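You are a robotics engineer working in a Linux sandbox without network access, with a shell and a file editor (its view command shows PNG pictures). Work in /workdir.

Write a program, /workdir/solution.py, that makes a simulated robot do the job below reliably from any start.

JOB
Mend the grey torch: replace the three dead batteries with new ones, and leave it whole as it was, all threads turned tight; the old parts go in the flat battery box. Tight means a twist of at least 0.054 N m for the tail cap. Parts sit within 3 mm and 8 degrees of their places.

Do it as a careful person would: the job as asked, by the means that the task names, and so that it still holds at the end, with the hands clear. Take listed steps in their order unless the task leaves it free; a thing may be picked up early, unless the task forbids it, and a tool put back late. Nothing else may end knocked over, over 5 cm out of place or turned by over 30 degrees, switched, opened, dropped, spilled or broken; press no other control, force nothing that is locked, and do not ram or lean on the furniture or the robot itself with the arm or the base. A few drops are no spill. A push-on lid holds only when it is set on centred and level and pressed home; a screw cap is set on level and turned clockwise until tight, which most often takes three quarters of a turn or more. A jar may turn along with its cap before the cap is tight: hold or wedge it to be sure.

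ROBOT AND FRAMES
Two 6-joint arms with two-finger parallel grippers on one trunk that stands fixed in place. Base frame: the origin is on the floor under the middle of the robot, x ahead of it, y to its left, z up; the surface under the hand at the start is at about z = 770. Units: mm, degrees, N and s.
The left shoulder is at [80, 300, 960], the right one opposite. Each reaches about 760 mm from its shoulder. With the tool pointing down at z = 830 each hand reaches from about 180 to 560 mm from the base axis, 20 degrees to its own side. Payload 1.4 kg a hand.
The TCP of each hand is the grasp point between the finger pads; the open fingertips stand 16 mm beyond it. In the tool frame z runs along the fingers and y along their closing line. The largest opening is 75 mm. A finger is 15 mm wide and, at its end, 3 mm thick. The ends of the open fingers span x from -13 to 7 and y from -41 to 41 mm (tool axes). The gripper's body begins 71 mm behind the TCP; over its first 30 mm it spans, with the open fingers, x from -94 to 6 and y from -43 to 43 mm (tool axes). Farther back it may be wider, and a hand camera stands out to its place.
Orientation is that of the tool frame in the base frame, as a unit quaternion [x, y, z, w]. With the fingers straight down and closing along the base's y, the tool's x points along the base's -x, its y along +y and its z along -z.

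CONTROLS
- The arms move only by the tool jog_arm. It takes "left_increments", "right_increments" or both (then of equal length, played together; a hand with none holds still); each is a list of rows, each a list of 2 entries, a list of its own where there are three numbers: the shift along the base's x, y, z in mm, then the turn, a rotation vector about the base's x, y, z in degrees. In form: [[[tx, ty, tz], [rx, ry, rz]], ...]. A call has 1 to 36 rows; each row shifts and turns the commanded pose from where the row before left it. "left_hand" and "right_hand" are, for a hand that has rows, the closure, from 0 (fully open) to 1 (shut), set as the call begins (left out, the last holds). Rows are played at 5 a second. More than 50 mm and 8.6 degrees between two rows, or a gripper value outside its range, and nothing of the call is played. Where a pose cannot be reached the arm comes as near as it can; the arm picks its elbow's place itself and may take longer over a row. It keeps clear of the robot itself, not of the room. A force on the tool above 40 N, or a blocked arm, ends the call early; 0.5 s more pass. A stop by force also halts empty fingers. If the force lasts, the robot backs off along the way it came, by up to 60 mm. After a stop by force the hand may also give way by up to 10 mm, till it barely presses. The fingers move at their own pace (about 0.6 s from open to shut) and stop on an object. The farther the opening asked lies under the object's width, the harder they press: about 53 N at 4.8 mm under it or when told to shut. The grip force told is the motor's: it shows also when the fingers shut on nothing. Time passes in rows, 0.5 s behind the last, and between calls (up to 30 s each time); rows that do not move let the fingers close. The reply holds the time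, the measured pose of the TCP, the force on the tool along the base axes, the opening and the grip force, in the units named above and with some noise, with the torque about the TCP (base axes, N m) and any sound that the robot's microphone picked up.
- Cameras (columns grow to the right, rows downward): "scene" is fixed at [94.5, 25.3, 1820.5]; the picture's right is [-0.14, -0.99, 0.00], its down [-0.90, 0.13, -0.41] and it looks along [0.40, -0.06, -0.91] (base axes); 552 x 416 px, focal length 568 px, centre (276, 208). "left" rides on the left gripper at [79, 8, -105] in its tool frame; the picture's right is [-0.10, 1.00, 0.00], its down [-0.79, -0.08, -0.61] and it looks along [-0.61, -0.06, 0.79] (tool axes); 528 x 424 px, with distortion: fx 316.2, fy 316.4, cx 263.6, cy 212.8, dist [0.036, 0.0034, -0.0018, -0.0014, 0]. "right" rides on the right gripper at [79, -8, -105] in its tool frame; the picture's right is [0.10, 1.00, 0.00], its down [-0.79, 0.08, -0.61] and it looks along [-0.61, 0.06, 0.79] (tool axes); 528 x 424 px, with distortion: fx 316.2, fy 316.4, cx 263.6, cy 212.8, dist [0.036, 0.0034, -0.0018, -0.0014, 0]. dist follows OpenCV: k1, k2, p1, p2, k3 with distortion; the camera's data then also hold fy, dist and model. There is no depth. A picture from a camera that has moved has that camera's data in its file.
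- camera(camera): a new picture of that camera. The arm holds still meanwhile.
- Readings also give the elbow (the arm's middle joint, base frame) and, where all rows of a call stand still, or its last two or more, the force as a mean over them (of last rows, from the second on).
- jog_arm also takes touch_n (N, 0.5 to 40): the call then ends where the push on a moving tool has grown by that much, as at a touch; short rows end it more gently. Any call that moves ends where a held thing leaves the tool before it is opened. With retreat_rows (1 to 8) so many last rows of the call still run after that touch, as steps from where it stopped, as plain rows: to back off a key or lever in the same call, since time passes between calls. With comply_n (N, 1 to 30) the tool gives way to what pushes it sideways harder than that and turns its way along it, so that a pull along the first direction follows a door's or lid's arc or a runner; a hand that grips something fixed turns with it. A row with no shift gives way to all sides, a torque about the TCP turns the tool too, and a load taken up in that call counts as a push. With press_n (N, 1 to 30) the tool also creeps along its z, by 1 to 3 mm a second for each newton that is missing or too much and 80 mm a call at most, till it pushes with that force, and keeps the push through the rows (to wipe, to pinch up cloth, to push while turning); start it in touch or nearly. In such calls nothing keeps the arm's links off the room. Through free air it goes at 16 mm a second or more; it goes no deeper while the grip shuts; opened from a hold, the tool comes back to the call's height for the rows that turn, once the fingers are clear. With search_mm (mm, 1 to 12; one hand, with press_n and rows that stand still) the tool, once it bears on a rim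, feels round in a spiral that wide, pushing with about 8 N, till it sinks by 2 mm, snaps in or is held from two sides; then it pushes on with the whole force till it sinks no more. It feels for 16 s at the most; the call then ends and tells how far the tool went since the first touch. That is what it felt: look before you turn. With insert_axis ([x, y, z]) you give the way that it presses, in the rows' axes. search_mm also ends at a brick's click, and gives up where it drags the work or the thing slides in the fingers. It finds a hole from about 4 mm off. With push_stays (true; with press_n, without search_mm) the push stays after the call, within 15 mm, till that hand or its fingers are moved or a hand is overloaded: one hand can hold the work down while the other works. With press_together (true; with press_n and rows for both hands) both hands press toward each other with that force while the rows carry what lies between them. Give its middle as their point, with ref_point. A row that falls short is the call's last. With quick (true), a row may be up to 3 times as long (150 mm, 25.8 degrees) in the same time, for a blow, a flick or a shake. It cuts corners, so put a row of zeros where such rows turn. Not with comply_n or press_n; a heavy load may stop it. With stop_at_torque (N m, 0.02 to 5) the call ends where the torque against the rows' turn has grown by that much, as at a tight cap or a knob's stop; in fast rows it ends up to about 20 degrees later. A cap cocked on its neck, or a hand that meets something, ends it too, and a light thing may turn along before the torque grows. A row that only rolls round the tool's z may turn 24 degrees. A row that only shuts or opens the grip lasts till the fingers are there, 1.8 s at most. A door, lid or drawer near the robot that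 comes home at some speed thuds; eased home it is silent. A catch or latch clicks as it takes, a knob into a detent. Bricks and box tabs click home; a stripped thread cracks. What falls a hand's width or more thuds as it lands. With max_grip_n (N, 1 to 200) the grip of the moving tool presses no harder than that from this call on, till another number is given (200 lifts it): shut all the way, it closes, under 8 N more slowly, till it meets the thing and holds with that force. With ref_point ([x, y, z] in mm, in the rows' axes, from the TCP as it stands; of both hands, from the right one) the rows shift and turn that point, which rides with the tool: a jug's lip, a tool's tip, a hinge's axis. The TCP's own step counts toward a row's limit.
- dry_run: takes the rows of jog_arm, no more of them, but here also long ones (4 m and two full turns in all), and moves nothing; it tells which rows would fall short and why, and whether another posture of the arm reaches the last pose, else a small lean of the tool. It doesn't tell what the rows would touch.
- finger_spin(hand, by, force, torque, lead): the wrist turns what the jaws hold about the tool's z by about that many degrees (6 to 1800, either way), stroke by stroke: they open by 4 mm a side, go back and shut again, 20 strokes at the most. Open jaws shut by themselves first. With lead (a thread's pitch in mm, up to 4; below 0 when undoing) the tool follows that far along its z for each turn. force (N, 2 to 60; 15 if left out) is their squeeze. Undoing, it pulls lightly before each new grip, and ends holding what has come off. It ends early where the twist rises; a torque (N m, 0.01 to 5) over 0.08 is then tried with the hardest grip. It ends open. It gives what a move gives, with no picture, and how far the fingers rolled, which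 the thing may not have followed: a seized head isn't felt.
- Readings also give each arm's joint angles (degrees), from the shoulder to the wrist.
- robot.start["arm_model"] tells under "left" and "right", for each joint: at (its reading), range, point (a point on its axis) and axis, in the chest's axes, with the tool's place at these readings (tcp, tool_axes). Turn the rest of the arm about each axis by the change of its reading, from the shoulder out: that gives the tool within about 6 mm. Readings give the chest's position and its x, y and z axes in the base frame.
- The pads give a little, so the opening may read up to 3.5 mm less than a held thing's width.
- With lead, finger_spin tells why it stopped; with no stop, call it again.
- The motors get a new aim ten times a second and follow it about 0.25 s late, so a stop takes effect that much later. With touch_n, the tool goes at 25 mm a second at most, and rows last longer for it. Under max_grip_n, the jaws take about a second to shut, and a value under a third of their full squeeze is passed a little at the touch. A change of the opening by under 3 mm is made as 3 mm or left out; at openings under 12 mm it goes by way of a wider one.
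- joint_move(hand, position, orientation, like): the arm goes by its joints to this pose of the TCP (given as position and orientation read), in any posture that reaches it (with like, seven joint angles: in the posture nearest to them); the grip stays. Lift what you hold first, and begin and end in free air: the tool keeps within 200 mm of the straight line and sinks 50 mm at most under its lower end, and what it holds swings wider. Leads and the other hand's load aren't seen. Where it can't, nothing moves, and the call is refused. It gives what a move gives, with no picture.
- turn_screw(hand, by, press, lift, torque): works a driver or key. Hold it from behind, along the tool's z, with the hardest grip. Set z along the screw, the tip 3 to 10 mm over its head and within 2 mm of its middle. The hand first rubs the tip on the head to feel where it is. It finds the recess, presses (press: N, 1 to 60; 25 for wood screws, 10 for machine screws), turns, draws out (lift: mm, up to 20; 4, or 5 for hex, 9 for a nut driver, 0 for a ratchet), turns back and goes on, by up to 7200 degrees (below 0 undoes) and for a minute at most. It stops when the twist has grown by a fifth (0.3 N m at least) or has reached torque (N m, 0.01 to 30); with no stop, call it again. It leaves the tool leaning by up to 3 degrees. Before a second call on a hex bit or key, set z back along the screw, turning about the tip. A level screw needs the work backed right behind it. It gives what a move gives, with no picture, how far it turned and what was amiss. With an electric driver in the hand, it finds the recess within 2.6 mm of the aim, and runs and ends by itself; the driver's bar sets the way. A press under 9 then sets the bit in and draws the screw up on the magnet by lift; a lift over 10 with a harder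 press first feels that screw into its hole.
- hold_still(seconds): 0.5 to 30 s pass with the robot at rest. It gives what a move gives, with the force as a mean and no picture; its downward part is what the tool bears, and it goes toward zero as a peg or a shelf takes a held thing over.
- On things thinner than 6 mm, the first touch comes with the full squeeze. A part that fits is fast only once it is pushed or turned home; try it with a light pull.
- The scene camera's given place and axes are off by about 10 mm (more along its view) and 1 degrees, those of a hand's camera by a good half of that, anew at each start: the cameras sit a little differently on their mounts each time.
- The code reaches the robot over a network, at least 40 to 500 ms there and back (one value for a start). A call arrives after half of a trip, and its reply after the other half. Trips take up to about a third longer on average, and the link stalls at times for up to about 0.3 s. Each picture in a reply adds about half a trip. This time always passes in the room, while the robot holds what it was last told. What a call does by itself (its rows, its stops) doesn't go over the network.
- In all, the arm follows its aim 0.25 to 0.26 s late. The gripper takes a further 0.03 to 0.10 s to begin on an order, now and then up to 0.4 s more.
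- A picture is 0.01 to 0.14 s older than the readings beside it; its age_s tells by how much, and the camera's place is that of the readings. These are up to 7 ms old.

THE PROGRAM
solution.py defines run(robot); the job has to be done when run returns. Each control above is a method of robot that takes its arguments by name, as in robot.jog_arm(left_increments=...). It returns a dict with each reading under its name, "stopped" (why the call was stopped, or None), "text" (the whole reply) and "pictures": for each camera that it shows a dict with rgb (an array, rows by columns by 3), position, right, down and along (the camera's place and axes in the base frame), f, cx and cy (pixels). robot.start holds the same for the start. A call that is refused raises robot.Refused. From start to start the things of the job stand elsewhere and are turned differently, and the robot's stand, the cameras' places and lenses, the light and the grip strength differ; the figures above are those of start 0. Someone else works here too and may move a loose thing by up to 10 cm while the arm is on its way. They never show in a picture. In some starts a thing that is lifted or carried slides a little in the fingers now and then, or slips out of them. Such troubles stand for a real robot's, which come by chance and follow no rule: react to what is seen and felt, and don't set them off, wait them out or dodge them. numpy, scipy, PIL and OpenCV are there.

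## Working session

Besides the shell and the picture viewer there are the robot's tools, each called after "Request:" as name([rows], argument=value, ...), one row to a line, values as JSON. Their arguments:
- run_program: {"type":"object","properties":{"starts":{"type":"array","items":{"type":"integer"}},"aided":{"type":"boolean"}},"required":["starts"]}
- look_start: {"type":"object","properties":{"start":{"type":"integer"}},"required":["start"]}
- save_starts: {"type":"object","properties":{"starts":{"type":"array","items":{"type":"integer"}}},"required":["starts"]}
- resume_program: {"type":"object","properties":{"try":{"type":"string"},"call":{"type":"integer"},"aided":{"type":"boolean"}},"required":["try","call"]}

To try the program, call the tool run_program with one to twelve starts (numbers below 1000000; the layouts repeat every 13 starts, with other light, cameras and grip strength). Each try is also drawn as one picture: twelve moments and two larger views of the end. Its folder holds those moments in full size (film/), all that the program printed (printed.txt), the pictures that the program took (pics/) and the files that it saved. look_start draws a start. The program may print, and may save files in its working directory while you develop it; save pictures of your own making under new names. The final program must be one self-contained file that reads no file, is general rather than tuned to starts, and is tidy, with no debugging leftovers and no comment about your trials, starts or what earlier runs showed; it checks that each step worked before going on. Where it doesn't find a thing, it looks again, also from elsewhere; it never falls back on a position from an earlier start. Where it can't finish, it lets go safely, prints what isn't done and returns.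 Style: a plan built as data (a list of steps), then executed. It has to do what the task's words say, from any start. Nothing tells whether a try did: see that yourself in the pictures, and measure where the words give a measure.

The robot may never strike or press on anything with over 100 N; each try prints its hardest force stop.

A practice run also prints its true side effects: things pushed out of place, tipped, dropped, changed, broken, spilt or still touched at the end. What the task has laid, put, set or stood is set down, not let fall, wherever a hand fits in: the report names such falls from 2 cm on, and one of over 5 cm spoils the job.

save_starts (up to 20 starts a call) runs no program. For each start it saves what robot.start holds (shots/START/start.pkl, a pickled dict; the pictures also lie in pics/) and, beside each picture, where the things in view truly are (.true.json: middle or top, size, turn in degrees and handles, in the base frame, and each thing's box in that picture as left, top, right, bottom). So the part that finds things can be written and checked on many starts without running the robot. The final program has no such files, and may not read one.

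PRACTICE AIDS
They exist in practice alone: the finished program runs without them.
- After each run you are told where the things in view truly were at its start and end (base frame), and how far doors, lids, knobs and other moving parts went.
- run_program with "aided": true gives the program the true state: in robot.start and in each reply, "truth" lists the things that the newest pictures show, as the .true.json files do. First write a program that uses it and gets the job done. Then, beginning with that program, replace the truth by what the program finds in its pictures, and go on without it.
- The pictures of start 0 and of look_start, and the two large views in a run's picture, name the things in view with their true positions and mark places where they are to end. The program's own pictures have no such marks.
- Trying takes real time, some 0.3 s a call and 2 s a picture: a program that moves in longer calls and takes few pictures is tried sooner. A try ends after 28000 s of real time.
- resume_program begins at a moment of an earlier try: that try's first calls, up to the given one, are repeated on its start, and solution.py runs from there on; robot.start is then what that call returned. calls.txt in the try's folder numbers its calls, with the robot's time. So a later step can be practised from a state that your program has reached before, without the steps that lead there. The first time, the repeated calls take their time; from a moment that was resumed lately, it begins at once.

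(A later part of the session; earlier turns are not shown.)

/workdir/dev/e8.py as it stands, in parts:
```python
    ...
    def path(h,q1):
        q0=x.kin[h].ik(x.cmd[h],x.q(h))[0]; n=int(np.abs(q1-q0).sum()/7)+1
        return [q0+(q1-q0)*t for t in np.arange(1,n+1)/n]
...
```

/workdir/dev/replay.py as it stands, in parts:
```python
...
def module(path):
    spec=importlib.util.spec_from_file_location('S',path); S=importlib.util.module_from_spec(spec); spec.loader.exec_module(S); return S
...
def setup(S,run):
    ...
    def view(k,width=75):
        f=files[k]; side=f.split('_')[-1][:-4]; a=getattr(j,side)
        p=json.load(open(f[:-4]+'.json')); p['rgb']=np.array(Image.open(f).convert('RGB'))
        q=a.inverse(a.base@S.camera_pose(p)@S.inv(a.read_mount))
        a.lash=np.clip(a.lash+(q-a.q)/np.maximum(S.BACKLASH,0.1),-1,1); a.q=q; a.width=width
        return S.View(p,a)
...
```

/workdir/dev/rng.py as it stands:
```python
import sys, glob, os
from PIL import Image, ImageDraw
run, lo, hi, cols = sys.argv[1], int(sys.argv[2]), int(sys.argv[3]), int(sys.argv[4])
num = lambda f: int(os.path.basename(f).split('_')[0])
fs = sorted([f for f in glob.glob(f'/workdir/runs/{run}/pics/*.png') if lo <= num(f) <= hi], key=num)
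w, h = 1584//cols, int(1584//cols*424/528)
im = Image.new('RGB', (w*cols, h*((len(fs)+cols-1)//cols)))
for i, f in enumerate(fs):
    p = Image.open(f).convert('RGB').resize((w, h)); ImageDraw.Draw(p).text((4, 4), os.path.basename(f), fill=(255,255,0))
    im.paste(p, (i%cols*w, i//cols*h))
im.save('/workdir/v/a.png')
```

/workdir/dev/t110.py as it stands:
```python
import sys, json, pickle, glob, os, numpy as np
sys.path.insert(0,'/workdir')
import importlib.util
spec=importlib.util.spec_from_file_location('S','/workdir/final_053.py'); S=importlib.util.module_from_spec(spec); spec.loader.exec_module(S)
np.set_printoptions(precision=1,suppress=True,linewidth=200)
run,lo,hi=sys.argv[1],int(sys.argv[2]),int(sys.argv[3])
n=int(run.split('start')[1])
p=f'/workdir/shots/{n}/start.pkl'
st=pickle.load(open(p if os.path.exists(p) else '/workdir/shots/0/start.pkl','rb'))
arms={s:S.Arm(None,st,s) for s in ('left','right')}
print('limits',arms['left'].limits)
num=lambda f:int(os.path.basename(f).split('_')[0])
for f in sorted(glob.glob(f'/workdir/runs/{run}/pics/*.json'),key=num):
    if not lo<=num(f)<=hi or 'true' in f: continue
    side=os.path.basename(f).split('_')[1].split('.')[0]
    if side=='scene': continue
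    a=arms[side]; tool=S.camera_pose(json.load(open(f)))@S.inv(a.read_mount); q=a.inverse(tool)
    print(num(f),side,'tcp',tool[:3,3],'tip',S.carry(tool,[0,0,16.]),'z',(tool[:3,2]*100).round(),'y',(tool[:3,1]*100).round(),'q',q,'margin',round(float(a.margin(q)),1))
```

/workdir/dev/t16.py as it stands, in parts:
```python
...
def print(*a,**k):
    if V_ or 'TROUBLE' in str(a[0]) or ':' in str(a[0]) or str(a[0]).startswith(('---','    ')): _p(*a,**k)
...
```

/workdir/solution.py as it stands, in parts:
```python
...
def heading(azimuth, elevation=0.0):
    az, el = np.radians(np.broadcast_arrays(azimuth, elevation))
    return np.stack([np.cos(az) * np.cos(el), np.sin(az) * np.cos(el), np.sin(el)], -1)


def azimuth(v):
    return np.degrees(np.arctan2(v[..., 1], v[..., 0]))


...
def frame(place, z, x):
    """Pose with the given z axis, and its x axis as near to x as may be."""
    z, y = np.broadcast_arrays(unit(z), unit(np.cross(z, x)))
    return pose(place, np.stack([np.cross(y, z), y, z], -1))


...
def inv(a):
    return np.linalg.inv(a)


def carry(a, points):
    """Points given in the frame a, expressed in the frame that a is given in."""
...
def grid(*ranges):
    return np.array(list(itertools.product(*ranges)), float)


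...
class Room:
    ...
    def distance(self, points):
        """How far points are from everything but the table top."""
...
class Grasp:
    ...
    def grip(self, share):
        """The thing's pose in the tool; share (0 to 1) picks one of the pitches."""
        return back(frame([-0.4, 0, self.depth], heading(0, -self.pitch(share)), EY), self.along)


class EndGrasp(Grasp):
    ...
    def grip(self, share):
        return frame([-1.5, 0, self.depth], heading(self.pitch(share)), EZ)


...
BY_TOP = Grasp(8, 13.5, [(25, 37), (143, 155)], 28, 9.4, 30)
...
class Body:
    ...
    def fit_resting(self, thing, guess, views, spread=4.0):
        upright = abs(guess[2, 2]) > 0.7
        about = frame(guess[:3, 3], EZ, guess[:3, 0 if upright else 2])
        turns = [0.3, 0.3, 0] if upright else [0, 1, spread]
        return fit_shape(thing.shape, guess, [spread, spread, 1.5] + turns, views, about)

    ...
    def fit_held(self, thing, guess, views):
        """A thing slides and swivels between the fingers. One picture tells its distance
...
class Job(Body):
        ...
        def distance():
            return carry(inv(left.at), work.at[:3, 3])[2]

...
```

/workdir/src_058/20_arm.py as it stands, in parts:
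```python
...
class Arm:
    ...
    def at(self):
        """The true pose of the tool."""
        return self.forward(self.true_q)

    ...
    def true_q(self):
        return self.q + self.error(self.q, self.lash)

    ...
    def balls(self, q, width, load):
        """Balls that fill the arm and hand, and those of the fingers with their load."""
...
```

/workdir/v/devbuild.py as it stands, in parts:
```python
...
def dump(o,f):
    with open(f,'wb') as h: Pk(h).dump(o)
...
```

View /workdir/v/a.png

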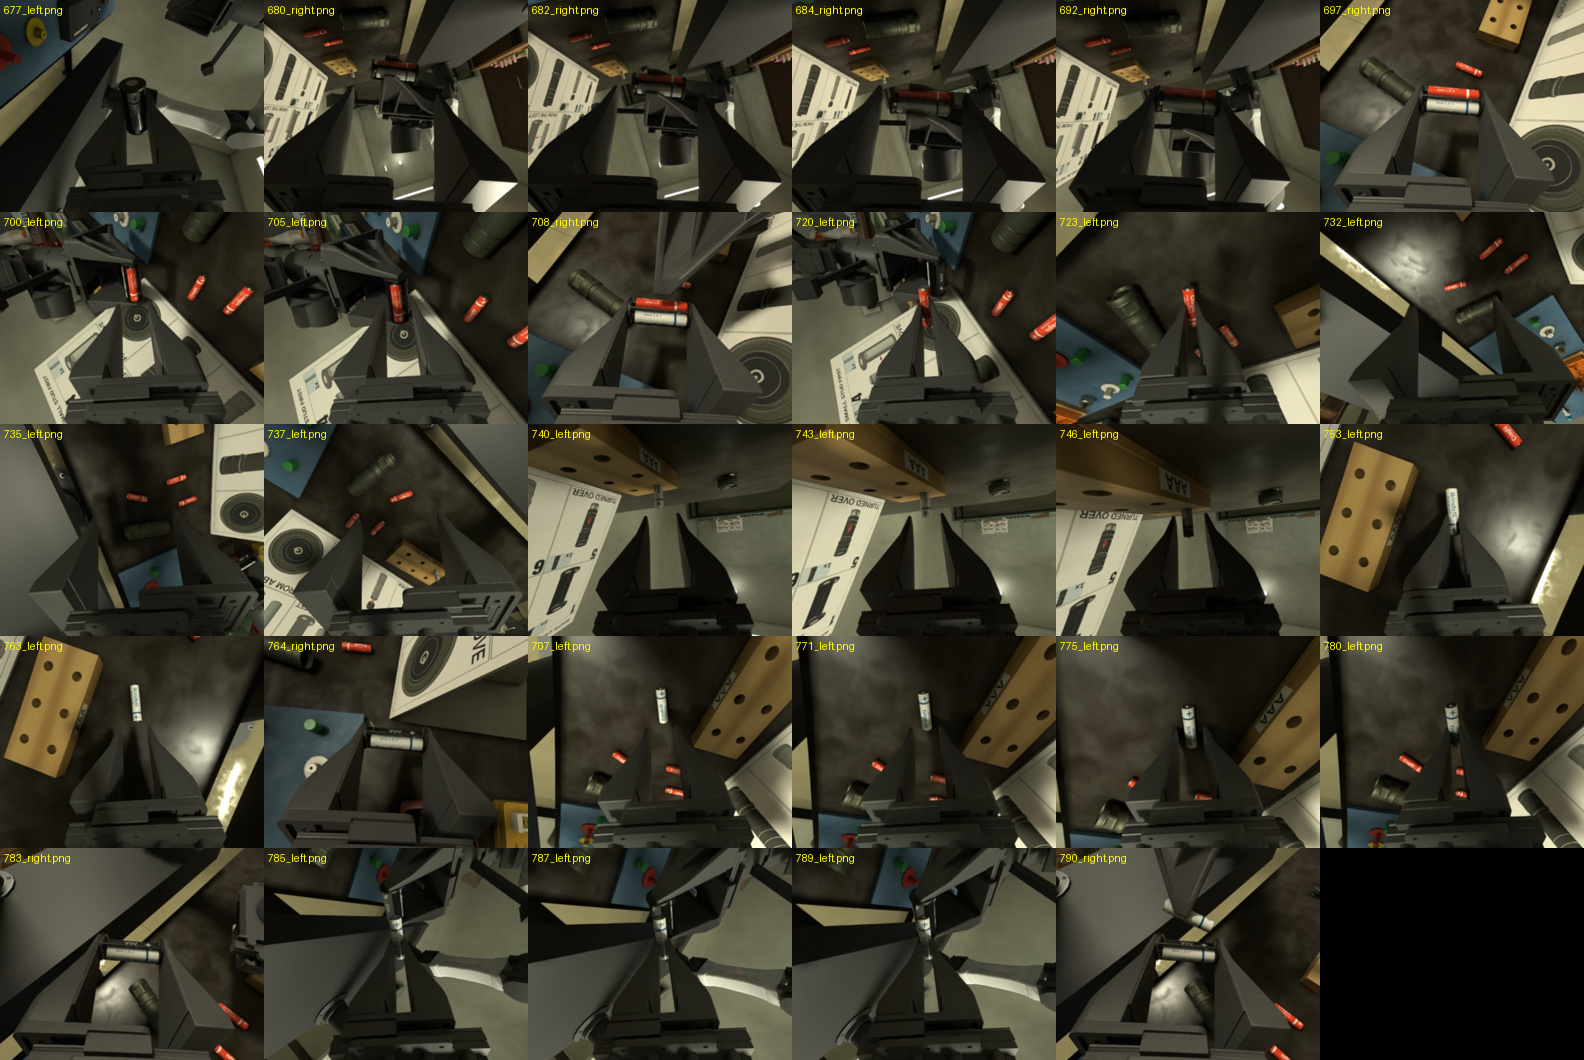

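Request:
save_starts(starts=[128,123])

```text
shots/128: start.pkl, pics/000_scene.true.json, pics/000_right.true.json, pics/000_left.true.json
shots/123: start.pkl, pics/000_scene.true.json, pics/000_right.true.json, pics/000_left.true.json
```

```bash
cd /workdir; cat > dev/t123.py <<'E'
import sys; sys.path.insert(0,'/workdir/dev')
from replay import *
S=module(sys.argv[1]); j,view=setup(S,'059_start128')
print('box',j.room.box[:3,3] if j.room.box is not None else None)
r=j.right
for k in (323,335,397,579,697,708,764,783):
    view(k,53); body,tips=r.balls(r.true_q[None],53,None)
    d=j.room.distance(body[0,:,:3])-body[0,:,3]; i=d.argmin()
    print(k,'tcp',r.at[:3,3],'clear',round(d[i],1),'ball',i,body[0,i],'lowest',(body[0,:,2]-body[0,:,3]).min().round(1))
E
python3 dev/t123.py solution.py; grep -n "def balls" -B2 -A22 src/20_arm.py; grep -n "_BALLS\|def finger_balls" -A6 src/20_arm.py | head -50; grep -n "def follow" -A14 src/20_arm.py;  grep -n "def leading" -A16 src/20_arm.py; python3 dev/t110.py 059_start123 1100 1175 | cut -c1-170; python3 dev/rng.py 059_start123 1100 1175 5
```

```text
misfit 0.25632188738217837 [-0.1 -0.2  0.4 -6.9 -0.1 -1.2] [ 0.2  0.5  0.1  0.3 -1.8  3.1]
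top 767.5
box [ 500.2 -158.8  810. ]
323 tcp [275.6  56.2 872.5] clear 14.1 ball 15 [361.3 -23.9 835.6  10. ] lowest 825.6
335 tcp [275.6  56.3 872.9] clear 14.4 ball 15 [361.4 -23.7 835.9  10. ] lowest 825.9
397 tcp [458.2 -75.4 851.5] clear 10.0 ball 15 [ 491.3 -192.1  831.5   10. ] lowest 821.5
579 tcp [452.8 -78.6 887.7] clear 11.4 ball 13 [ 458.  -186.9  829.6   10. ] lowest 819.6
697 tcp [373.4  30.7 868.7] clear 15.3 ball 14 [410.6 -75.5 836.8  10. ] lowest 826.0
708 tcp [373.   30.7 868.5] clear 15.0 ball 14 [410.1 -75.5 836.5  10. ] lowest 825.6
764 tcp [456.9 -75.6 856.6] clear 15.8 ball 15 [ 496.7 -190.4  837.3   10. ] lowest 827.3
783 tcp [248.4  50.2 920.9] clear 44.7 ball 15 [340.6  -7.6 863.6  10. ] lowest 853.6
147-        return q
148-
149:    def balls(self, q, width, load):
150-        """Balls that fill the arm and hand, and those of the fingers with their load."""
151-        tool, pivots, axes = self.skeleton(q)
152-        centres = np.linspace(pivots[..., 2, :], pivots[..., 3, :], 6, axis=-2)
153-        forearm = np.insert(centres, 3, 42, -1)
154-        motor = np.insert(pivots[..., 4:5, :] + 25 * self.sign * axes[..., 4:5, :], 3, 38, -1)
155-        tips = finger_balls(width)
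156-        if load is not None:
157-            tips = np.vstack([tips, place_balls(load.grip, load.shape.balls)])
158-        return (np.concatenate([forearm, motor, place_balls(tool, HAND_BALLS)], -2),
159-                place_balls(tool, tips))
160-
161-    # -- readings and motion
162-
163-    def read(self, reply):
164-        """Take in a reply; the finer position reading sharpens the joint angles."""
165-        q = np.array(reply[self.side + "_joint angles"])[JOINTS]
166-        tool, jacobian = self.jacobian(q)
167-        shift, miss = jacobian[:3], carry(self.base, reply[self.side + "_position"]) - tool[:3, 3]
168-        q = q + shift.T @ np.linalg.solve(shift @ shift.T + 4 * np.eye(3), miss)
169-        self.lash = np.clip(self.lash + (q - self.q) / np.maximum(BACKLASH, 0.1), -1, 1)
170-        self.q = q
171-        self.width = reply[self.side + "_grip_width"]
15:HAND_BALLS = np.vstack([grid([-76, -44, -12], [-26, 26], [-89], [23]),
16-                        grid([-88, 0], [-38, 0, 38], [-77], [10]),
17-                        [[-44, 0, -125, 38], [-44, 0, -166, 45], [86, 0, -114, 38],
18-                         [35, 0, -115, 22]]])
19:FINGER_BALLS = np.array([[2, 1.5, 12.5, 3.5], [-5, 1.5, 12.5, 3.5], [2, 2.5, 3, 4],
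20-                         [-12, 2.5, 3, 4], [1, 3.5, -8, 5], [-21, 3, -8, 5],
21-                         [-1, 5, -21, 7], [-31, 4, -21, 7], [-3, 9, -39, 11],
22-                         [-43, 7, -39, 10], [-6, 12, -58, 14], [-58, 9, -58, 12]])
23-
24-
25:def finger_balls(width):
26:    finger = FINGER_BALLS + [0, width / 2, 0, 0]
27-    return np.vstack([finger, finger * [1, -1, 1, 1]])
28-
29-
30-class Arm:
31-    """Kinematics, calibration and friction-aware motion of one arm."""
32-
--
158:        return (np.concatenate([forearm, motor, place_balls(tool, HAND_BALLS)], -2),
159-                place_balls(tool, tips))
160-
161-    # -- readings and motion
162-
163-    def read(self, reply):
164-        """Take in a reply; the finer position reading sharpens the joint angles."""
235:    def follow(self, path, rest=1):
236-        self.play(self.leading(path), rest)
237-        if len(path) and norm(gap(self.forward(path[-1]), self.at)) > 30:
238-            raise Trouble(f"the {self.side} hand fell short")
239-
240-    def learn(self, before):
241-        """Correct the friction band from how the joints have come to rest in free air."""
242-        lag, motion, band = self.command - self.q - self.bias, self.q - before, self.band(self.q)
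243-        slid = np.abs(motion) > 0.12
244-        way = np.sign(np.where(slid, motion, lag))
245-        surprise = (lag - way * band) * np.where(slid, lag * way > 0, np.abs(lag) > band)
246-        self.bias = np.clip(self.bias + 0.45 * surprise, -1.5, 1.5)
247-        self.roughness = np.clip(self.roughness + 0.08 * way * surprise / band, 0.6, 1.6)
248-
249-    def line(self, goals, pace=25.0):
224:    def leading(self, path):
225-        """Commands for a run through true joint angles: each joint is led by its friction."""
226-        commands, last, lean = [], self.true_q, np.zeros(6)
227-        for q in path:
228-            band = self.band(q)
229-            lean = np.clip(lean + 4 * (q - last) / band, -1, 1)
230-            self.bias = self.bias * np.exp(-norm(q - last) / 100)
231-            commands.append(q - self.error(q, self.lash) + self.bias + band * lean)
232-            last = q
233-        return commands
234-
235-    def follow(self, path, rest=1):
236-        self.play(self.leading(path), rest)
237-        if len(path) and norm(gap(self.forward(path[-1]), self.at)) > 30:
238-            raise Trouble(f"the {self.side} hand fell short")
239-
240-    def learn(self, before):
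limits [[-148.  -88.    2.  -88.    2. -118.]
 [ 173.  118.  175.   88.  178.  118.]]
1108 right tcp [331.6 131.5 841.8] tip [337.  132.2 826.7] z [ 34.   4. -94.] y [  4. 100.   6.] q [ 58.7  52.2  60.   55.3 105.6  59.7] margin 32.7
1113 right tcp [346.3 134.1 823.2] tip [351.9 134.9 808.2] z [ 35.   5. -94.] y [  2. 100.   6.] q [ 57.6  55.2  58.7  52.3 105.7  57.2] margin 33.7
1116 right tcp [355.8 138.  797.2] tip [361.3 139.1 782.2] z [ 34.   7. -94.] y [  1. 100.   7.] q [ 56.6  58.5  58.6  48.2 104.4  55.8] margin 33.6
1130 right tcp [356.4 138.8 840.8] tip [361.9 140.  825.8] z [ 35.   7. -93.] y [ -1. 100.   7.] q [ 56.7  56.2  53.1  55.7 104.6  55.1] margin 28.1
1132 right tcp [ 554.8 -158.9  866.2] tip [ 563.4 -154.6  853.4] z [ 53.  27. -80.] y [-11.  96.  25.] q [12.  35.7 89.2 19.2 81.1 12.7] margin 64.2
1136 right tcp [ 551.9 -152.2  850.2] tip [ 560.4 -147.8  837.4] z [ 53.  27. -80.] y [-12.  96.  25.] q [12.9 37.  91.  16.4 81.6 12.8] margin 66.0
1143 right tcp [ 550.8 -152.6  864.9] tip [ 559.2 -148.3  852. ] z [ 53.  27. -80.] y [-11.  96.  25.] q [12.9 35.4 89.9 19.  81.7 13.5] margin 64.9
1146 right tcp [ 545.2 -141.3  955.4] tip [ 548.1 -139.9  939.8] z [ 18.   9. -98.] y [98. -1. 18.] q [ 12.4  43.5  52.1  73.   87.4 103. ] margin 15.0
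1148 right tcp [ 516.9 -224.4  950.1] tip [ 519.5 -217.4  935.9] z [ 17.  44. -88.] y [78. 49. 39.] q [-3.9 41.  62.9 67.3 63.2 52.5] margin 20.7
1150 right tcp [ 566.9 -282.6  934.4] tip [ 569.4 -271.3  923.4] z [ 16.  71. -69.] y [ 91. -37. -17.] q [-15.3  54.1  54.7  74.1  43.8  99.7] margin 13.9
1153 right tcp [327.1  75.1 845.2] tip [332.8  75.9 830.3] z [ 35.   5. -93.] y [  4. 100.   6.] q [ 55.7  38.4  83.6  43.7 105.5  56.7] margin 44.3
1156 right tcp [339.4  73.3 822.5] tip [345.1  73.8 807.6] z [ 35.   3. -94.] y [  5. 100.   5.] q [ 54.3  41.9  83.   41.2 105.5  56.1] margin 46.8
1161 right tcp [350.1  76.3 795.4] tip [355.8  77.  780.4] z [ 36.   4. -93.] y [  5. 100.   6.] q [ 53.5  45.6  83.4  36.2 105.3  55.2] margin 51.8
1167 right tcp [348.3  76.2 833.2] tip [354.   76.9 818.2] z [ 36.   5. -93.] y [  5. 100.   7.] q [ 53.5  41.9  80.5  42.6 104.9  55.1] margin 45.4
1169 right tcp [ 576.8 -209.7  860.1] tip [ 584.1 -214.1  846.5] z [ 46. -27. -85.] y [-88.  -2. -47.] q [ 21.7  47.2  75.   36.8 114.8 -69.9] margin 48.1
1171 right tcp [ 575.5 -212.4  852.4] tip [ 582.9 -216.8  838.9] z [ 46. -28. -84.] y [-88.  -2. -47.] q [ 21.6  47.4  76.9  34.5 115.3 -70.5] margin 47.5
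```

View /workdir/v/a.png

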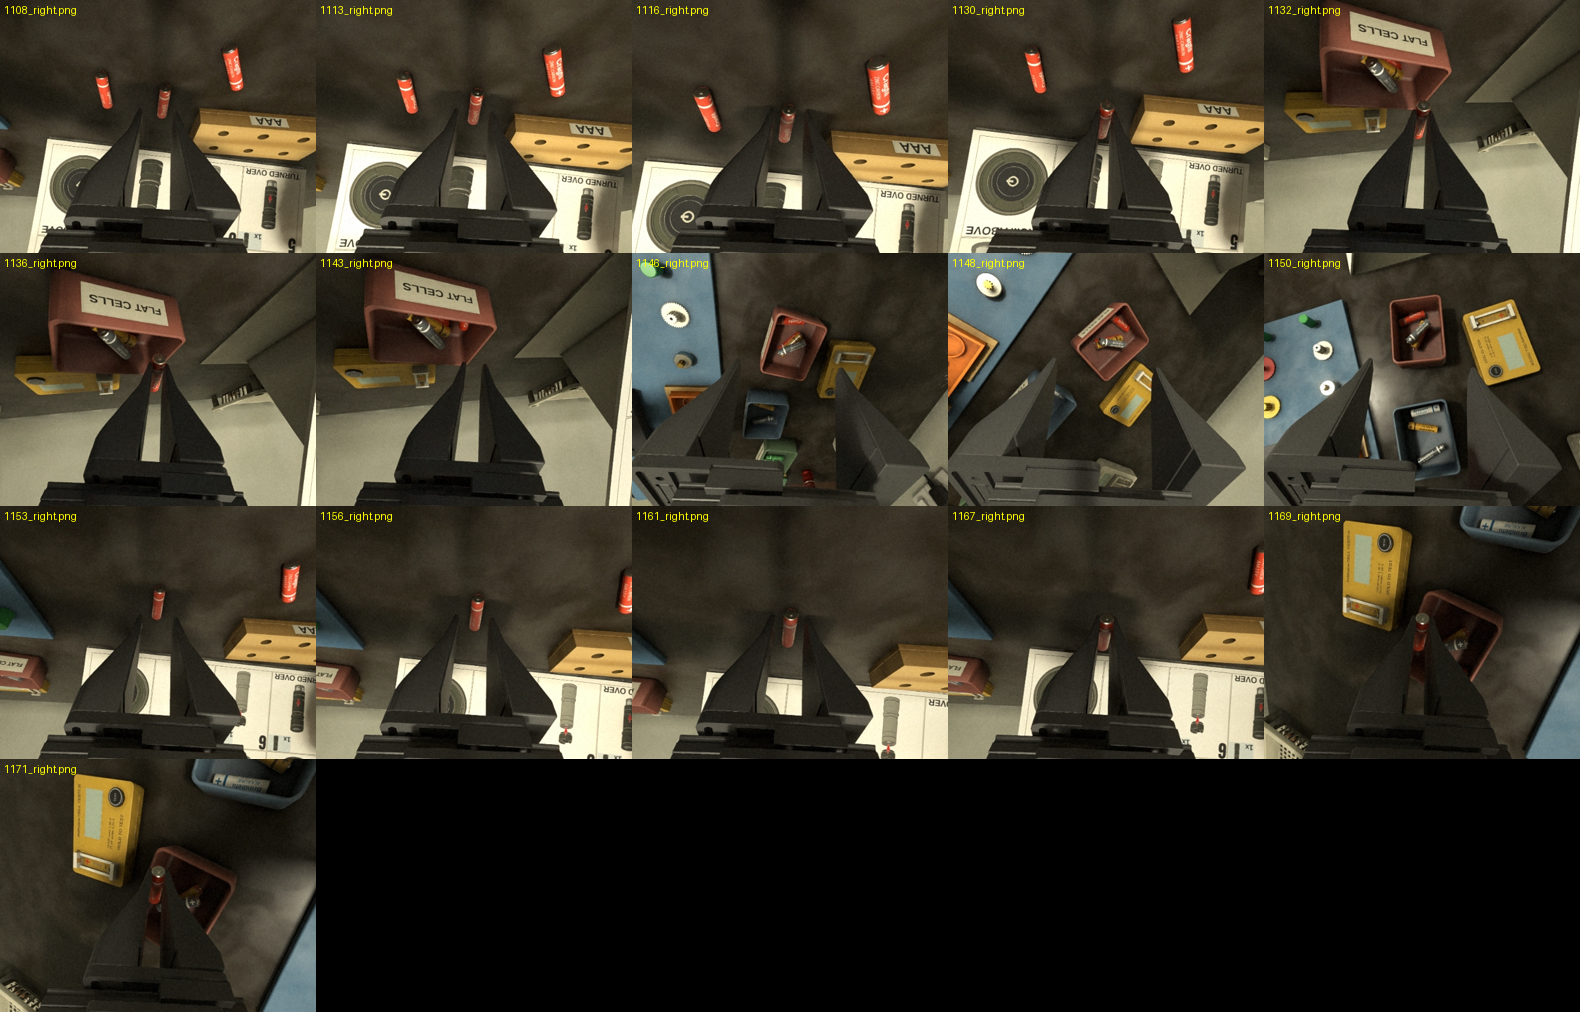

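```bash
cd /workdir; ls runs/059_start116/pics | grep png | sort -n | tail -100 | tr '\n' ' '; python3 dev/rng.py 059_start116 525 720 7
```

```text
535_right.png 539_right.png 542_left.png 547_left.png 552_right.png 569_right.png 573_right.png 576_left.png 579_left.png 584_right.png 596_left.png 599_left.png 610_left.png 613_left.png 617_left.png 619_left.png 635_left.png 637_left.png 640_left.png 646_left.png 660_left.png 670_left.png 691_left.png 696_right.png 709_right.png 718_left.png 720_left.png 722_left.png 724_left.png 726_left.png 728_left.png 731_left.png 733_left.png 735_left.png 738_right.png 740_right.png 742_right.png 744_left.png 746_left.png 748_left.png 755_left.png 757_left.png 759_left.png 762_left.png 764_left.png 766_left.png 768_left.png 770_left.png 772_left.png 775_right.png 777_right.png 779_right.png 781_left.png 783_left.png 785_left.png 792_left.png 795_left.png 797_left.png 799_left.png 801_left.png 803_left.png 805_left.png 807_left.png 809_left.png 812_right.png 814_right.png 816_right.png 818_left.png 820_left.png 822_left.png 830_left.png 832_left.png 834_left.png 836_left.png 838_left.png 840_left.png 842_left.png 844_left.png 846_left.png 849_right.png 851_right.png 853_right.png 855_left.png 857_left.png 859_left.png 866_left.png 869_left.png 871_left.png 873_left.png 875_left.png 877_left.png 879_left.png 881_left.png 883_left.png 886_right.png 888_right.png 890_right.png 892_left.png 894_left.png 896_left.png 
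```

View /workdir/v/a.png

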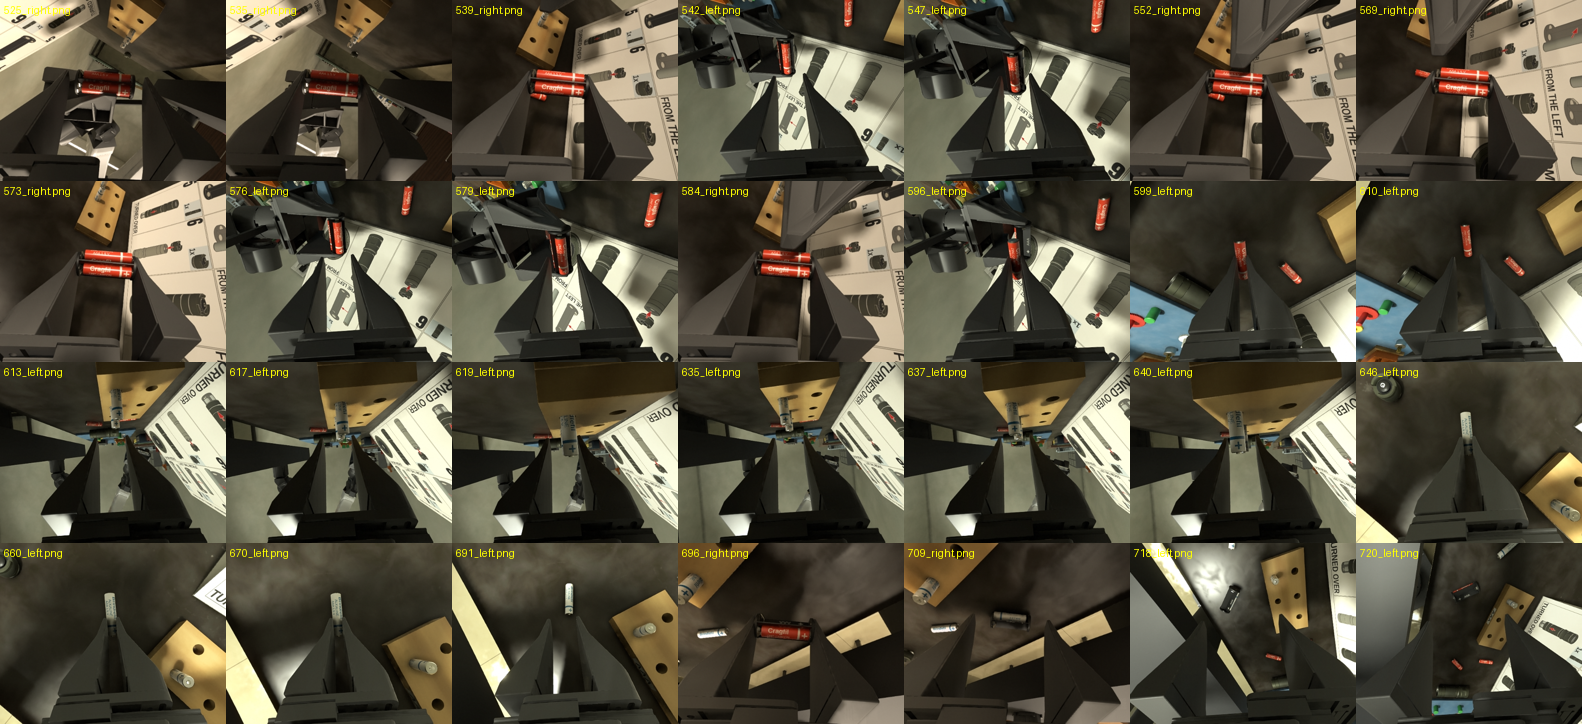

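```bash
cd /workdir; cat > dev/t124.py <<'E'
import sys; sys.path.insert(0,'/workdir/dev')
from replay import *
S=module(sys.argv[1]); j,view=setup(S,'059_start116')
l=j.left; c=j.fresh[1]; c.shape=S.FRESH_SHAPE
for k in (599,610,640,646,660,670,691):
    v=view(k,9.4 if k in (599,646,660,670) else 25)
    print(k,'tcp',l.at[:3,3],'z',(l.at[:3,2]*100).round(),'x',(l.at[:3,0]*100).round(),'tips',S.carry(l.at,S.grid([-7,6.5],[-5,5],[16]))[:,2],'q',l.q)
    if k in (646,660,670):
        best=None
        for sh in np.linspace(0,.999,8):
            c.holder=l; c.grasp=S.BY_TOP; c.grip=c.sighted=S.BY_TOP.grip(sh); l.load=c
            w,s=j.fit_held(c,l.at@c.grip,[v]); g=S.inv(l.at)@w
            print('    share',round(sh,2),'s',round(s,2),'in tool',g[:3,3],(g[:3,2]*100).round(),'ends z',S.carry(w,[-22*S.EZ,21.3*S.EZ])[:,2])
        c.holder=None; l.load=None
c.place=S.frame([300,263,j.room.top+5.2],S.heading(147),S.EZ)
for az in (147,-33):
    w,s=j.fit_resting(c,S.frame([300,263,j.room.top+5.2],S.heading(az),S.EZ),[view(691,25)]); print(w[:3,3],round(S.azimuth(w[:3,2])),s)
pickle.dump(0,open('/tmp/x','wb'))
E
python3 dev/t124.py solution.py; sed -n 618,668p runs/059_start116/calls.txt | tr '\n' ';'; sed -n 172,223p src/20_arm.py; sed -n 249,330p src/20_arm.py; grep -n "def fetch_cell" -B32 -A32 src/70_job.py
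```

```text
misfit 0.23861675823335818 [-0.3  0.6  0.5  1.1 -2.7  1.6] [-0.2 -0.1 -0.  -5.7  0.5  2.7]
top 767.5
599 tcp [287.1 -21.6 819.4] z [   0.   -0. -100.] x [-77.  63.  -1.] tips [803.5 803.5 803.4 803.4] q [55.  42.7 80.9 53.5 92.5 13.6]
610 tcp [285.5 -22.2 837.3] z [   1.   -0. -100.] x [-77.  64.  -1.] tips [821.3 821.4 821.2 821.2] q [55.4 40.8 79.6 56.3 92.9 13.8]
640 tcp [340.9 145.  813.3] z [-11. -79. -60.] x [  8.  60. -80.] tips [809.2 809.1 798.4 798.4] q [ 11.3  20.9 128.2  24.6  39.4 -86.3]
646 tcp [325.4 291.  818.1] z [ 43.  43. -80.] x [56. 56. 60.] tips [801.1 801.1 809.2 809.2] q [  35.     9.9  154.4    5.6  129.2 -104.7]
    share 0.0 s 0.33 in tool [-7.7  0.5 17. ] [ 91.   0. -40.] ends z [780.6 818.5]
    share 0.14 s 0.35 in tool [-5.9  0.5 17.8] [ 85.   0. -53.] ends z [779.8 820.2]
    share 0.29 s 0.39 in tool [-6.1 -0.  18. ] [ 84.  -0. -54.] ends z [779.3 820. ]
    share 0.43 s 0.0 in tool [-6.9  0.  18.1] [ 82.  -0. -58.] ends z [778.5 819.7]
    share 0.57 s 1.38 in tool [ 6.2  0.2 18.2] [-79.   0. -61.] ends z [807.  807.6]
    share 0.71 s 1.38 in tool [ 5.9  0.2 17.7] [-84.  -0. -55.] ends z [809.1 806. ]
    share 0.86 s 1.34 in tool [ 6.1  0.3 17.3] [-87.   0. -49.] ends z [811. 805.]
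    share 1.0 s 1.33 in tool [ 5.7  0.3 16.7] [-90.  -0. -43.] ends z [812.6 803.9]
660 tcp [336.6 260.3 813.6] z [ 46.  44. -77.] x [57. 52. 63.] tips [796.8 796.7 805.4 805.3] q [  40.8   16.7  148.4    7.7  131.8 -100.2]
    share 0.0 s 0.3 in tool [-7.5  0.6 17. ] [ 91.   0. -42.] ends z [775.9 814.8]
    share 0.14 s 0.36 in tool [-5.9  0.6 17.8] [ 85.  -0. -53.] ends z [775.2 816.2]
    share 0.29 s 0.38 in tool [-6.1  0.1 18.1] [ 84.  -0. -55.] ends z [774.8 816. ]
    share 0.43 s 0.0 in tool [-6.9 -0.  18.1] [ 82.  -0. -58.] ends z [774.  815.7]
    share 0.57 s 1.39 in tool [ 5.6  0.2 18. ] [-81.  -0. -59.] ends z [804.3 802.1]
    share 0.71 s 1.36 in tool [ 5.8  0.2 17.7] [-84.  -0. -55.] ends z [806.  801.3]
    share 0.86 s 1.33 in tool [ 5.4  0.3 17.1] [-88.  -0. -48.] ends z [807.9 799.7]
    share 1.0 s 1.31 in tool [ 5.7  0.3 16.7] [-90.  -0. -43.] ends z [809.6 799.1]
670 tcp [290.5 248.1 812.6] z [ 30.  60. -75.] x [34. 66. 67.] tips [796.  795.9 805.  804.9] q [ 50.2  26.8 135.1  35.2 130.3 -62.5]
    share 0.0 s 0.29 in tool [-7.6  0.6 17. ] [ 91.   0. -42.] ends z [774.7 814.4]
    share 0.14 s 0.4 in tool [-5.3  0.7 18. ] [ 86.   0. -52.] ends z [774.6 816. ]
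    share 0.29 s 0.47 in tool [-6.   0.1 18.1] [ 84.  -0. -55.] ends z [773.8 815.6]
    share 0.43 s 0.0 in tool [-6.9 -0.  18.1] [ 82.   0. -58.] ends z [773.  815.2]
    share 0.57 s 1.41 in tool [ 5.6  0.3 18.1] [-80.  -0. -60.] ends z [804.6 801.1]
    share 0.71 s 1.35 in tool [ 5.8  0.4 17.7] [-83.  -0. -56.] ends z [806.2 800.4]
    share 0.86 s 1.33 in tool [ 5.3  0.4 17.1] [-88.  -0. -48.] ends z [808.3 798.6]
    share 1.0 s 1.3 in tool [ 5.7  0.5 16.8] [-90.  -0. -43.] ends z [810.  797.8]
691 tcp [270.8 219.2 831.5] z [ 29.  66. -70.] x [37. 59. 71.] tips [815.7 815.  825.4 824.7] q [ 58.5  30.2 127.2  50.4 128.9 -53.1]
[302.3 259.  772.4] 147 0.23363336182719743
[293.1 265.  772.7] -34 0.1787961560275728
618 1004.7 s jog_arm;619 1004.8 s camera;620 1006.6 s jog_arm;621 1007.5 s jog_arm;622 1008.5 s jog_arm;623 1009.5 s jog_arm;624 1010.4 s jog_arm;625 1011.4 s jog_arm;626 1012.3 s jog_arm;627 1013.3 s jog_arm;628 1014.2 s jog_arm;629 1015.2 s jog_arm;630 1016.1 s jog_arm;631 1017.1 s jog_arm;632 1018.1 s jog_arm;633 1019.0 s jog_arm;634 1020.0 s jog_arm;635 1020.9 s jog_arm;636 1022.1 s jog_arm;637 1023.9 s jog_arm;638 1025.0 s jog_arm;639 1027.4 s jog_arm;640 1027.4 s camera;641 1032.6 s jog_arm;642 1040.5 s jog_arm;643 1041.7 s jog_arm;644 1041.7 s camera;645 1043.7 s jog_arm;646 1044.6 s jog_arm;647 1045.6 s jog_arm;648 1046.5 s jog_arm;649 1047.5 s jog_arm;650 1048.5 s jog_arm;651 1049.4 s jog_arm;652 1050.4 s jog_arm;653 1051.5 s jog_arm;654 1053.3 s jog_arm;655 1054.4 s jog_arm;656 1056.8 s jog_arm;657 1056.9 s camera;658 1057.9 s joint_move;659 1058.7 s joint_move;660 1059.9 s jog_arm;661 1060.8 s jog_arm;662 1062.0 s jog_arm;663 1063.3 s jog_arm;664 1068.8 s jog_arm;665 1072.9 s jog_arm;666 1072.9 s camera;667 1076.3 s jog_arm;668 1076.3 s camera;        self.force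 = np.array(reply[self.side + "_wrist_force"])
        self.moment = np.array(reply[self.side + "_moment"])

    def rows(self, commands):
        """The rows that lead through joint commands."""
        rows, last = [], self.forward(self.command)
        for command in commands:
            self.command = np.clip(command, self.limits[0] + 1, self.limits[1] - 1)
            tool = self.forward(self.command)
            step, last = gap(tool, last), tool
            parts = int(max(norm(step[:3]) / 45, norm(step[3:]) / 8.4)) + 1
            rows += [(step.reshape(2, 3) @ self.base[:3, :3] / parts).tolist()] * parts
        return rows

    def play(self, commands, rest=1, others=(), **options):
        """Run through joint commands; others are commands for the other arm meanwhile."""
        rows = {self: self.rows(commands)}
        if len(others):
            rows[self.other] = self.other.rows(others)
        count = max(map(len, rows.values())) + rest
        for first in range(0, count, 36):
            for arm in rows:
                padded = rows[arm] + [STILL] * (count - len(rows[arm]))
                options[arm.side + "_increments"] = padded[first:first + 36]
            reply = self.call("jog_arm", **options)
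            if reply["stopped"]:
                raise Trouble(reply["stopped"])
            if "out of reach" in reply["text"]:
                for arm in rows:
                    arm.anchor()
                break
        for arm in self, self.other:
            if arm.load is not None and arm.width < arm.held_width - 5:
                raise Trouble(f"the {arm.load.name} has slipped")

    def anchor(self):
        """Aim the arm at where it is: after a call that was cut short, its aim is not known."""
        self.command, tool = self.q, inv(self.base) @ self.forward(self.q)
        with suppress(Trouble):
            self.call("joint_move", hand=self.side, position=tool[:3, 3].tolist(),
                      orientation=Rotation.from_matrix(tool[:3, :3]).as_quat().tolist(),
                      like=np.insert(self.q, 2, 0).tolist())

    def strain(self, q, force, point):
        """The lead of the joints' commands with which the tool exerts a force at a point."""
        tool, jacobian = self.jacobian(q)
        moment = np.cross(point - tool[:3, 3], force) / 1000
        return jacobian.T @ np.r_[np.degrees(force) / 1000, moment] / STIFFNESS

    def band(self, q):
        return self.roughness * (BAND + DRAG * np.abs(self.weight(q)))

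    def line(self, goals, pace=25.0):
        """True joint angles along the straight ways from pose to pose, pace mm apart."""
        tools = [self.at]
        for goal in goals:
            start, step = tools[-1], gap(goal, tools[-1])
            count = int(max(norm(step[:3]) / pace, norm(step[3:]) / min(7.5, pace))) + 1
            tools += [moved(start, step * share) for share in np.arange(1, count + 1) / count]
        return list(self.solve(np.array(tools[1:])))

    def swing(self, goal_q, start=None):
        """True joint angles along the straight way in joint space."""
        q = self.true_q if start is None else start
        count = int(norm((goal_q - q) * [1.3, 1.3, 1.3, 1, 1, 1]) / 7) + 1
        return list(np.linspace(q, goal_q, count + 1)[1:])

    def settle(self, goal, within, tries=10):
        """Creep up on a pose. Joints land a little at random, so few are moved at a time."""
        slack, learnt = max(1.3, within), (self.bias, self.roughness)
        scale = np.repeat([1 / within, 1 / slack], 3)
        for count in range(tries):
            tool, jacobian = self.jacobian(self.true_q)
            miss, jacobian = gap(goal, tool) * scale, jacobian * scale[:, None]
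            if norm(miss.reshape(2, 3)).max() < 1 + (count / 8) ** 2:
                return
            used = jacobian * SUBSETS[:, None]
            steps = np.linalg.solve(used.transpose(0, 2, 1) @ used + 0.02 / slack ** 2 * np.eye(6),
                                    (miss @ used)[..., None])[..., 0] * SUBSETS
            scatter = 0.1 ** 2 * (used ** 2).sum((1, 2))
            step = steps[(norm(miss - steps @ jacobian.T) ** 2 + scatter).argmin()]
            before = self.q
            self.play([self.q + self.bias + step + np.sign(step) * (self.band(self.q) - 0.08)])
            self.learn(before)
        print("  unsettled", TAP.n, gap(goal, self.at))  #D
        self.bias, self.roughness = learnt         # something other than friction holds the arm

    def go(self, goal, within=None, pace=25.0):
        self.follow(self.line([goal], pace), rest=2)
        if within:
            self.settle(goal, within)

    def go_on(self, goal):
        """Carry on a move in about the same way, without a jerk: the joints keep their lead."""
        self.play([self.command + q - self.true_q for q in self.line([goal], 2)], 2)

    def back_off(self, distance):
        """Draw the hand straight back, as far as the joints allow."""
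        path = self.inverse(back(self.at, np.linspace(0, distance, distance // 8 + 2)))
        self.follow(path[np.minimum.accumulate(self.margin(path)) > -3][1:], 2)

    def jaws(self, width, force=200):
        """Open the fingers to a width, or shut them with a force. Returns the opening."""
        self.play([], 2, max_grip_n=force, **{self.side + "_hand": 1 - width / 75})
        return self.width

    def look(self):
        picture = self.call("camera", camera=self.side)["pictures"][self.side]
        return View(picture, self)


253-        def poses(where, _, share):
254-            return [where @ seat @ inv(facing(FROM_SLOT.grip(share)))]
255-
256-        left, carrier, slot = self.left, self.carrier, self.present_slot("red")
257-        seat = self.seats[slot]
258-        choice = self.meet(carrier, poses, "pull a cell", self.slot_down(slot))
259-        left.jaws(FROM_SLOT.opening + 12)
260-        view = self.close_in(left, carrier, lambda: back(poses(carrier.at, *choice)[0], 9), 1,
261-                             (45, 0))
262-        side_view, own_seat = self.right.look(), self.right.at @ carrier.grip @ seat
263-        plus = plus_end(carrier.at @ seat, view) + plus_end(own_seat, side_view, in_slot=True)
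264-        if abs(plus) < 0.2:
265-            raise Trouble("it cannot be seen which way round a dead cell lies")
266-        if plus < 0:
267-            self.seats[slot] = seat @ END_OVER_END
268-        left.jaws(FROM_SLOT.opening)
269-        left.go(poses(carrier.at, *choice)[0], 1, pace=3)
270-        self.right.look()  #D
271-        self.push(4)
272-        self.grip(left, cell, FROM_SLOT)
273-        if left.width < FROM_SLOT.width - 0.3:                      # only the very tips have it
274-            left.jaws(FROM_SLOT.opening)
275-            self.push(8)
276-            self.grip(left, cell, FROM_SLOT)
277-        self.right.look()  #D
278-        grip = inv(left.at) @ carrier.at @ self.seats[slot]
279-        if not self.comes_free((7, 10, 13, 16, 20, 25)):
280-            raise Trouble("a dead cell sticks in the carrier")
281-        self.note_loose(cell, grip)
282-        self.note_slot(slot, None)
283-        self.check_grip(left)
284-
285:    def fetch_cell(self, cell):
286-        if cell.shape is RACKED_SHAPE:
287-            self.pick(self.left, cell, BY_TOP)
288-            cell.shape = FRESH_SHAPE
289-        self.put_down(self.left)
290-
291-    def lean_along(self, path, force, point):
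292-        """Move the left hand while a point in its frame keeps pushing on the work."""
293-        left = self.left
294-        left.play([command + left.strain(q, force, carry(left.forward(q), point))
295-                   for command, q in zip(left.leading(path), path)], 2)
296-
297-    def touch_down(self, site, edge, across, dip):
298-        """Lower an edge of the left hand's load, a pose in its tool, onto a site, a pose on the
299-        right hand's load. Their z axes point outward, and their x axes to the wall."""
300-        for _ in range(4):
301-            for height, within in (4, 0.8), (-1, None):
302-                goal = dipped(self.right.load.at @ site, [across, 0, height], dip)
303-                self.left.go(goal @ inv(edge), within, pace=3)
304-            print("  down", TAP.n, self.place_in(site, edge).round(1))  #D
305-            if norm((self.place_in(site, edge)[:2] - [across, 0]) / [2.5, 1.5]) < 1:
306-                return
307-
308-    def feel_in(self, site, edge, stages):
309-        """Work an edge into a site. Tells whether something held against the push throughout."""
310-        left, work, place = self.left, self.right.load, self.place_in(site, edge)
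311-        for aside, inward, behind, slide, dip in stages:
312-            force, point = (work.at @ site)[:3, :3] @ [aside, 0, -inward], carry(edge, -behind * EX)
313-            self.press(force, carry(left.at, point), 2)
314-            last, place = place, self.place_in(site, edge)
315-            if norm(place - last) > 14 or norm(place) > 26:
316-                print("  ran", TAP.n, aside, inward, place.round(1))  #D
317-                self.relax()
```

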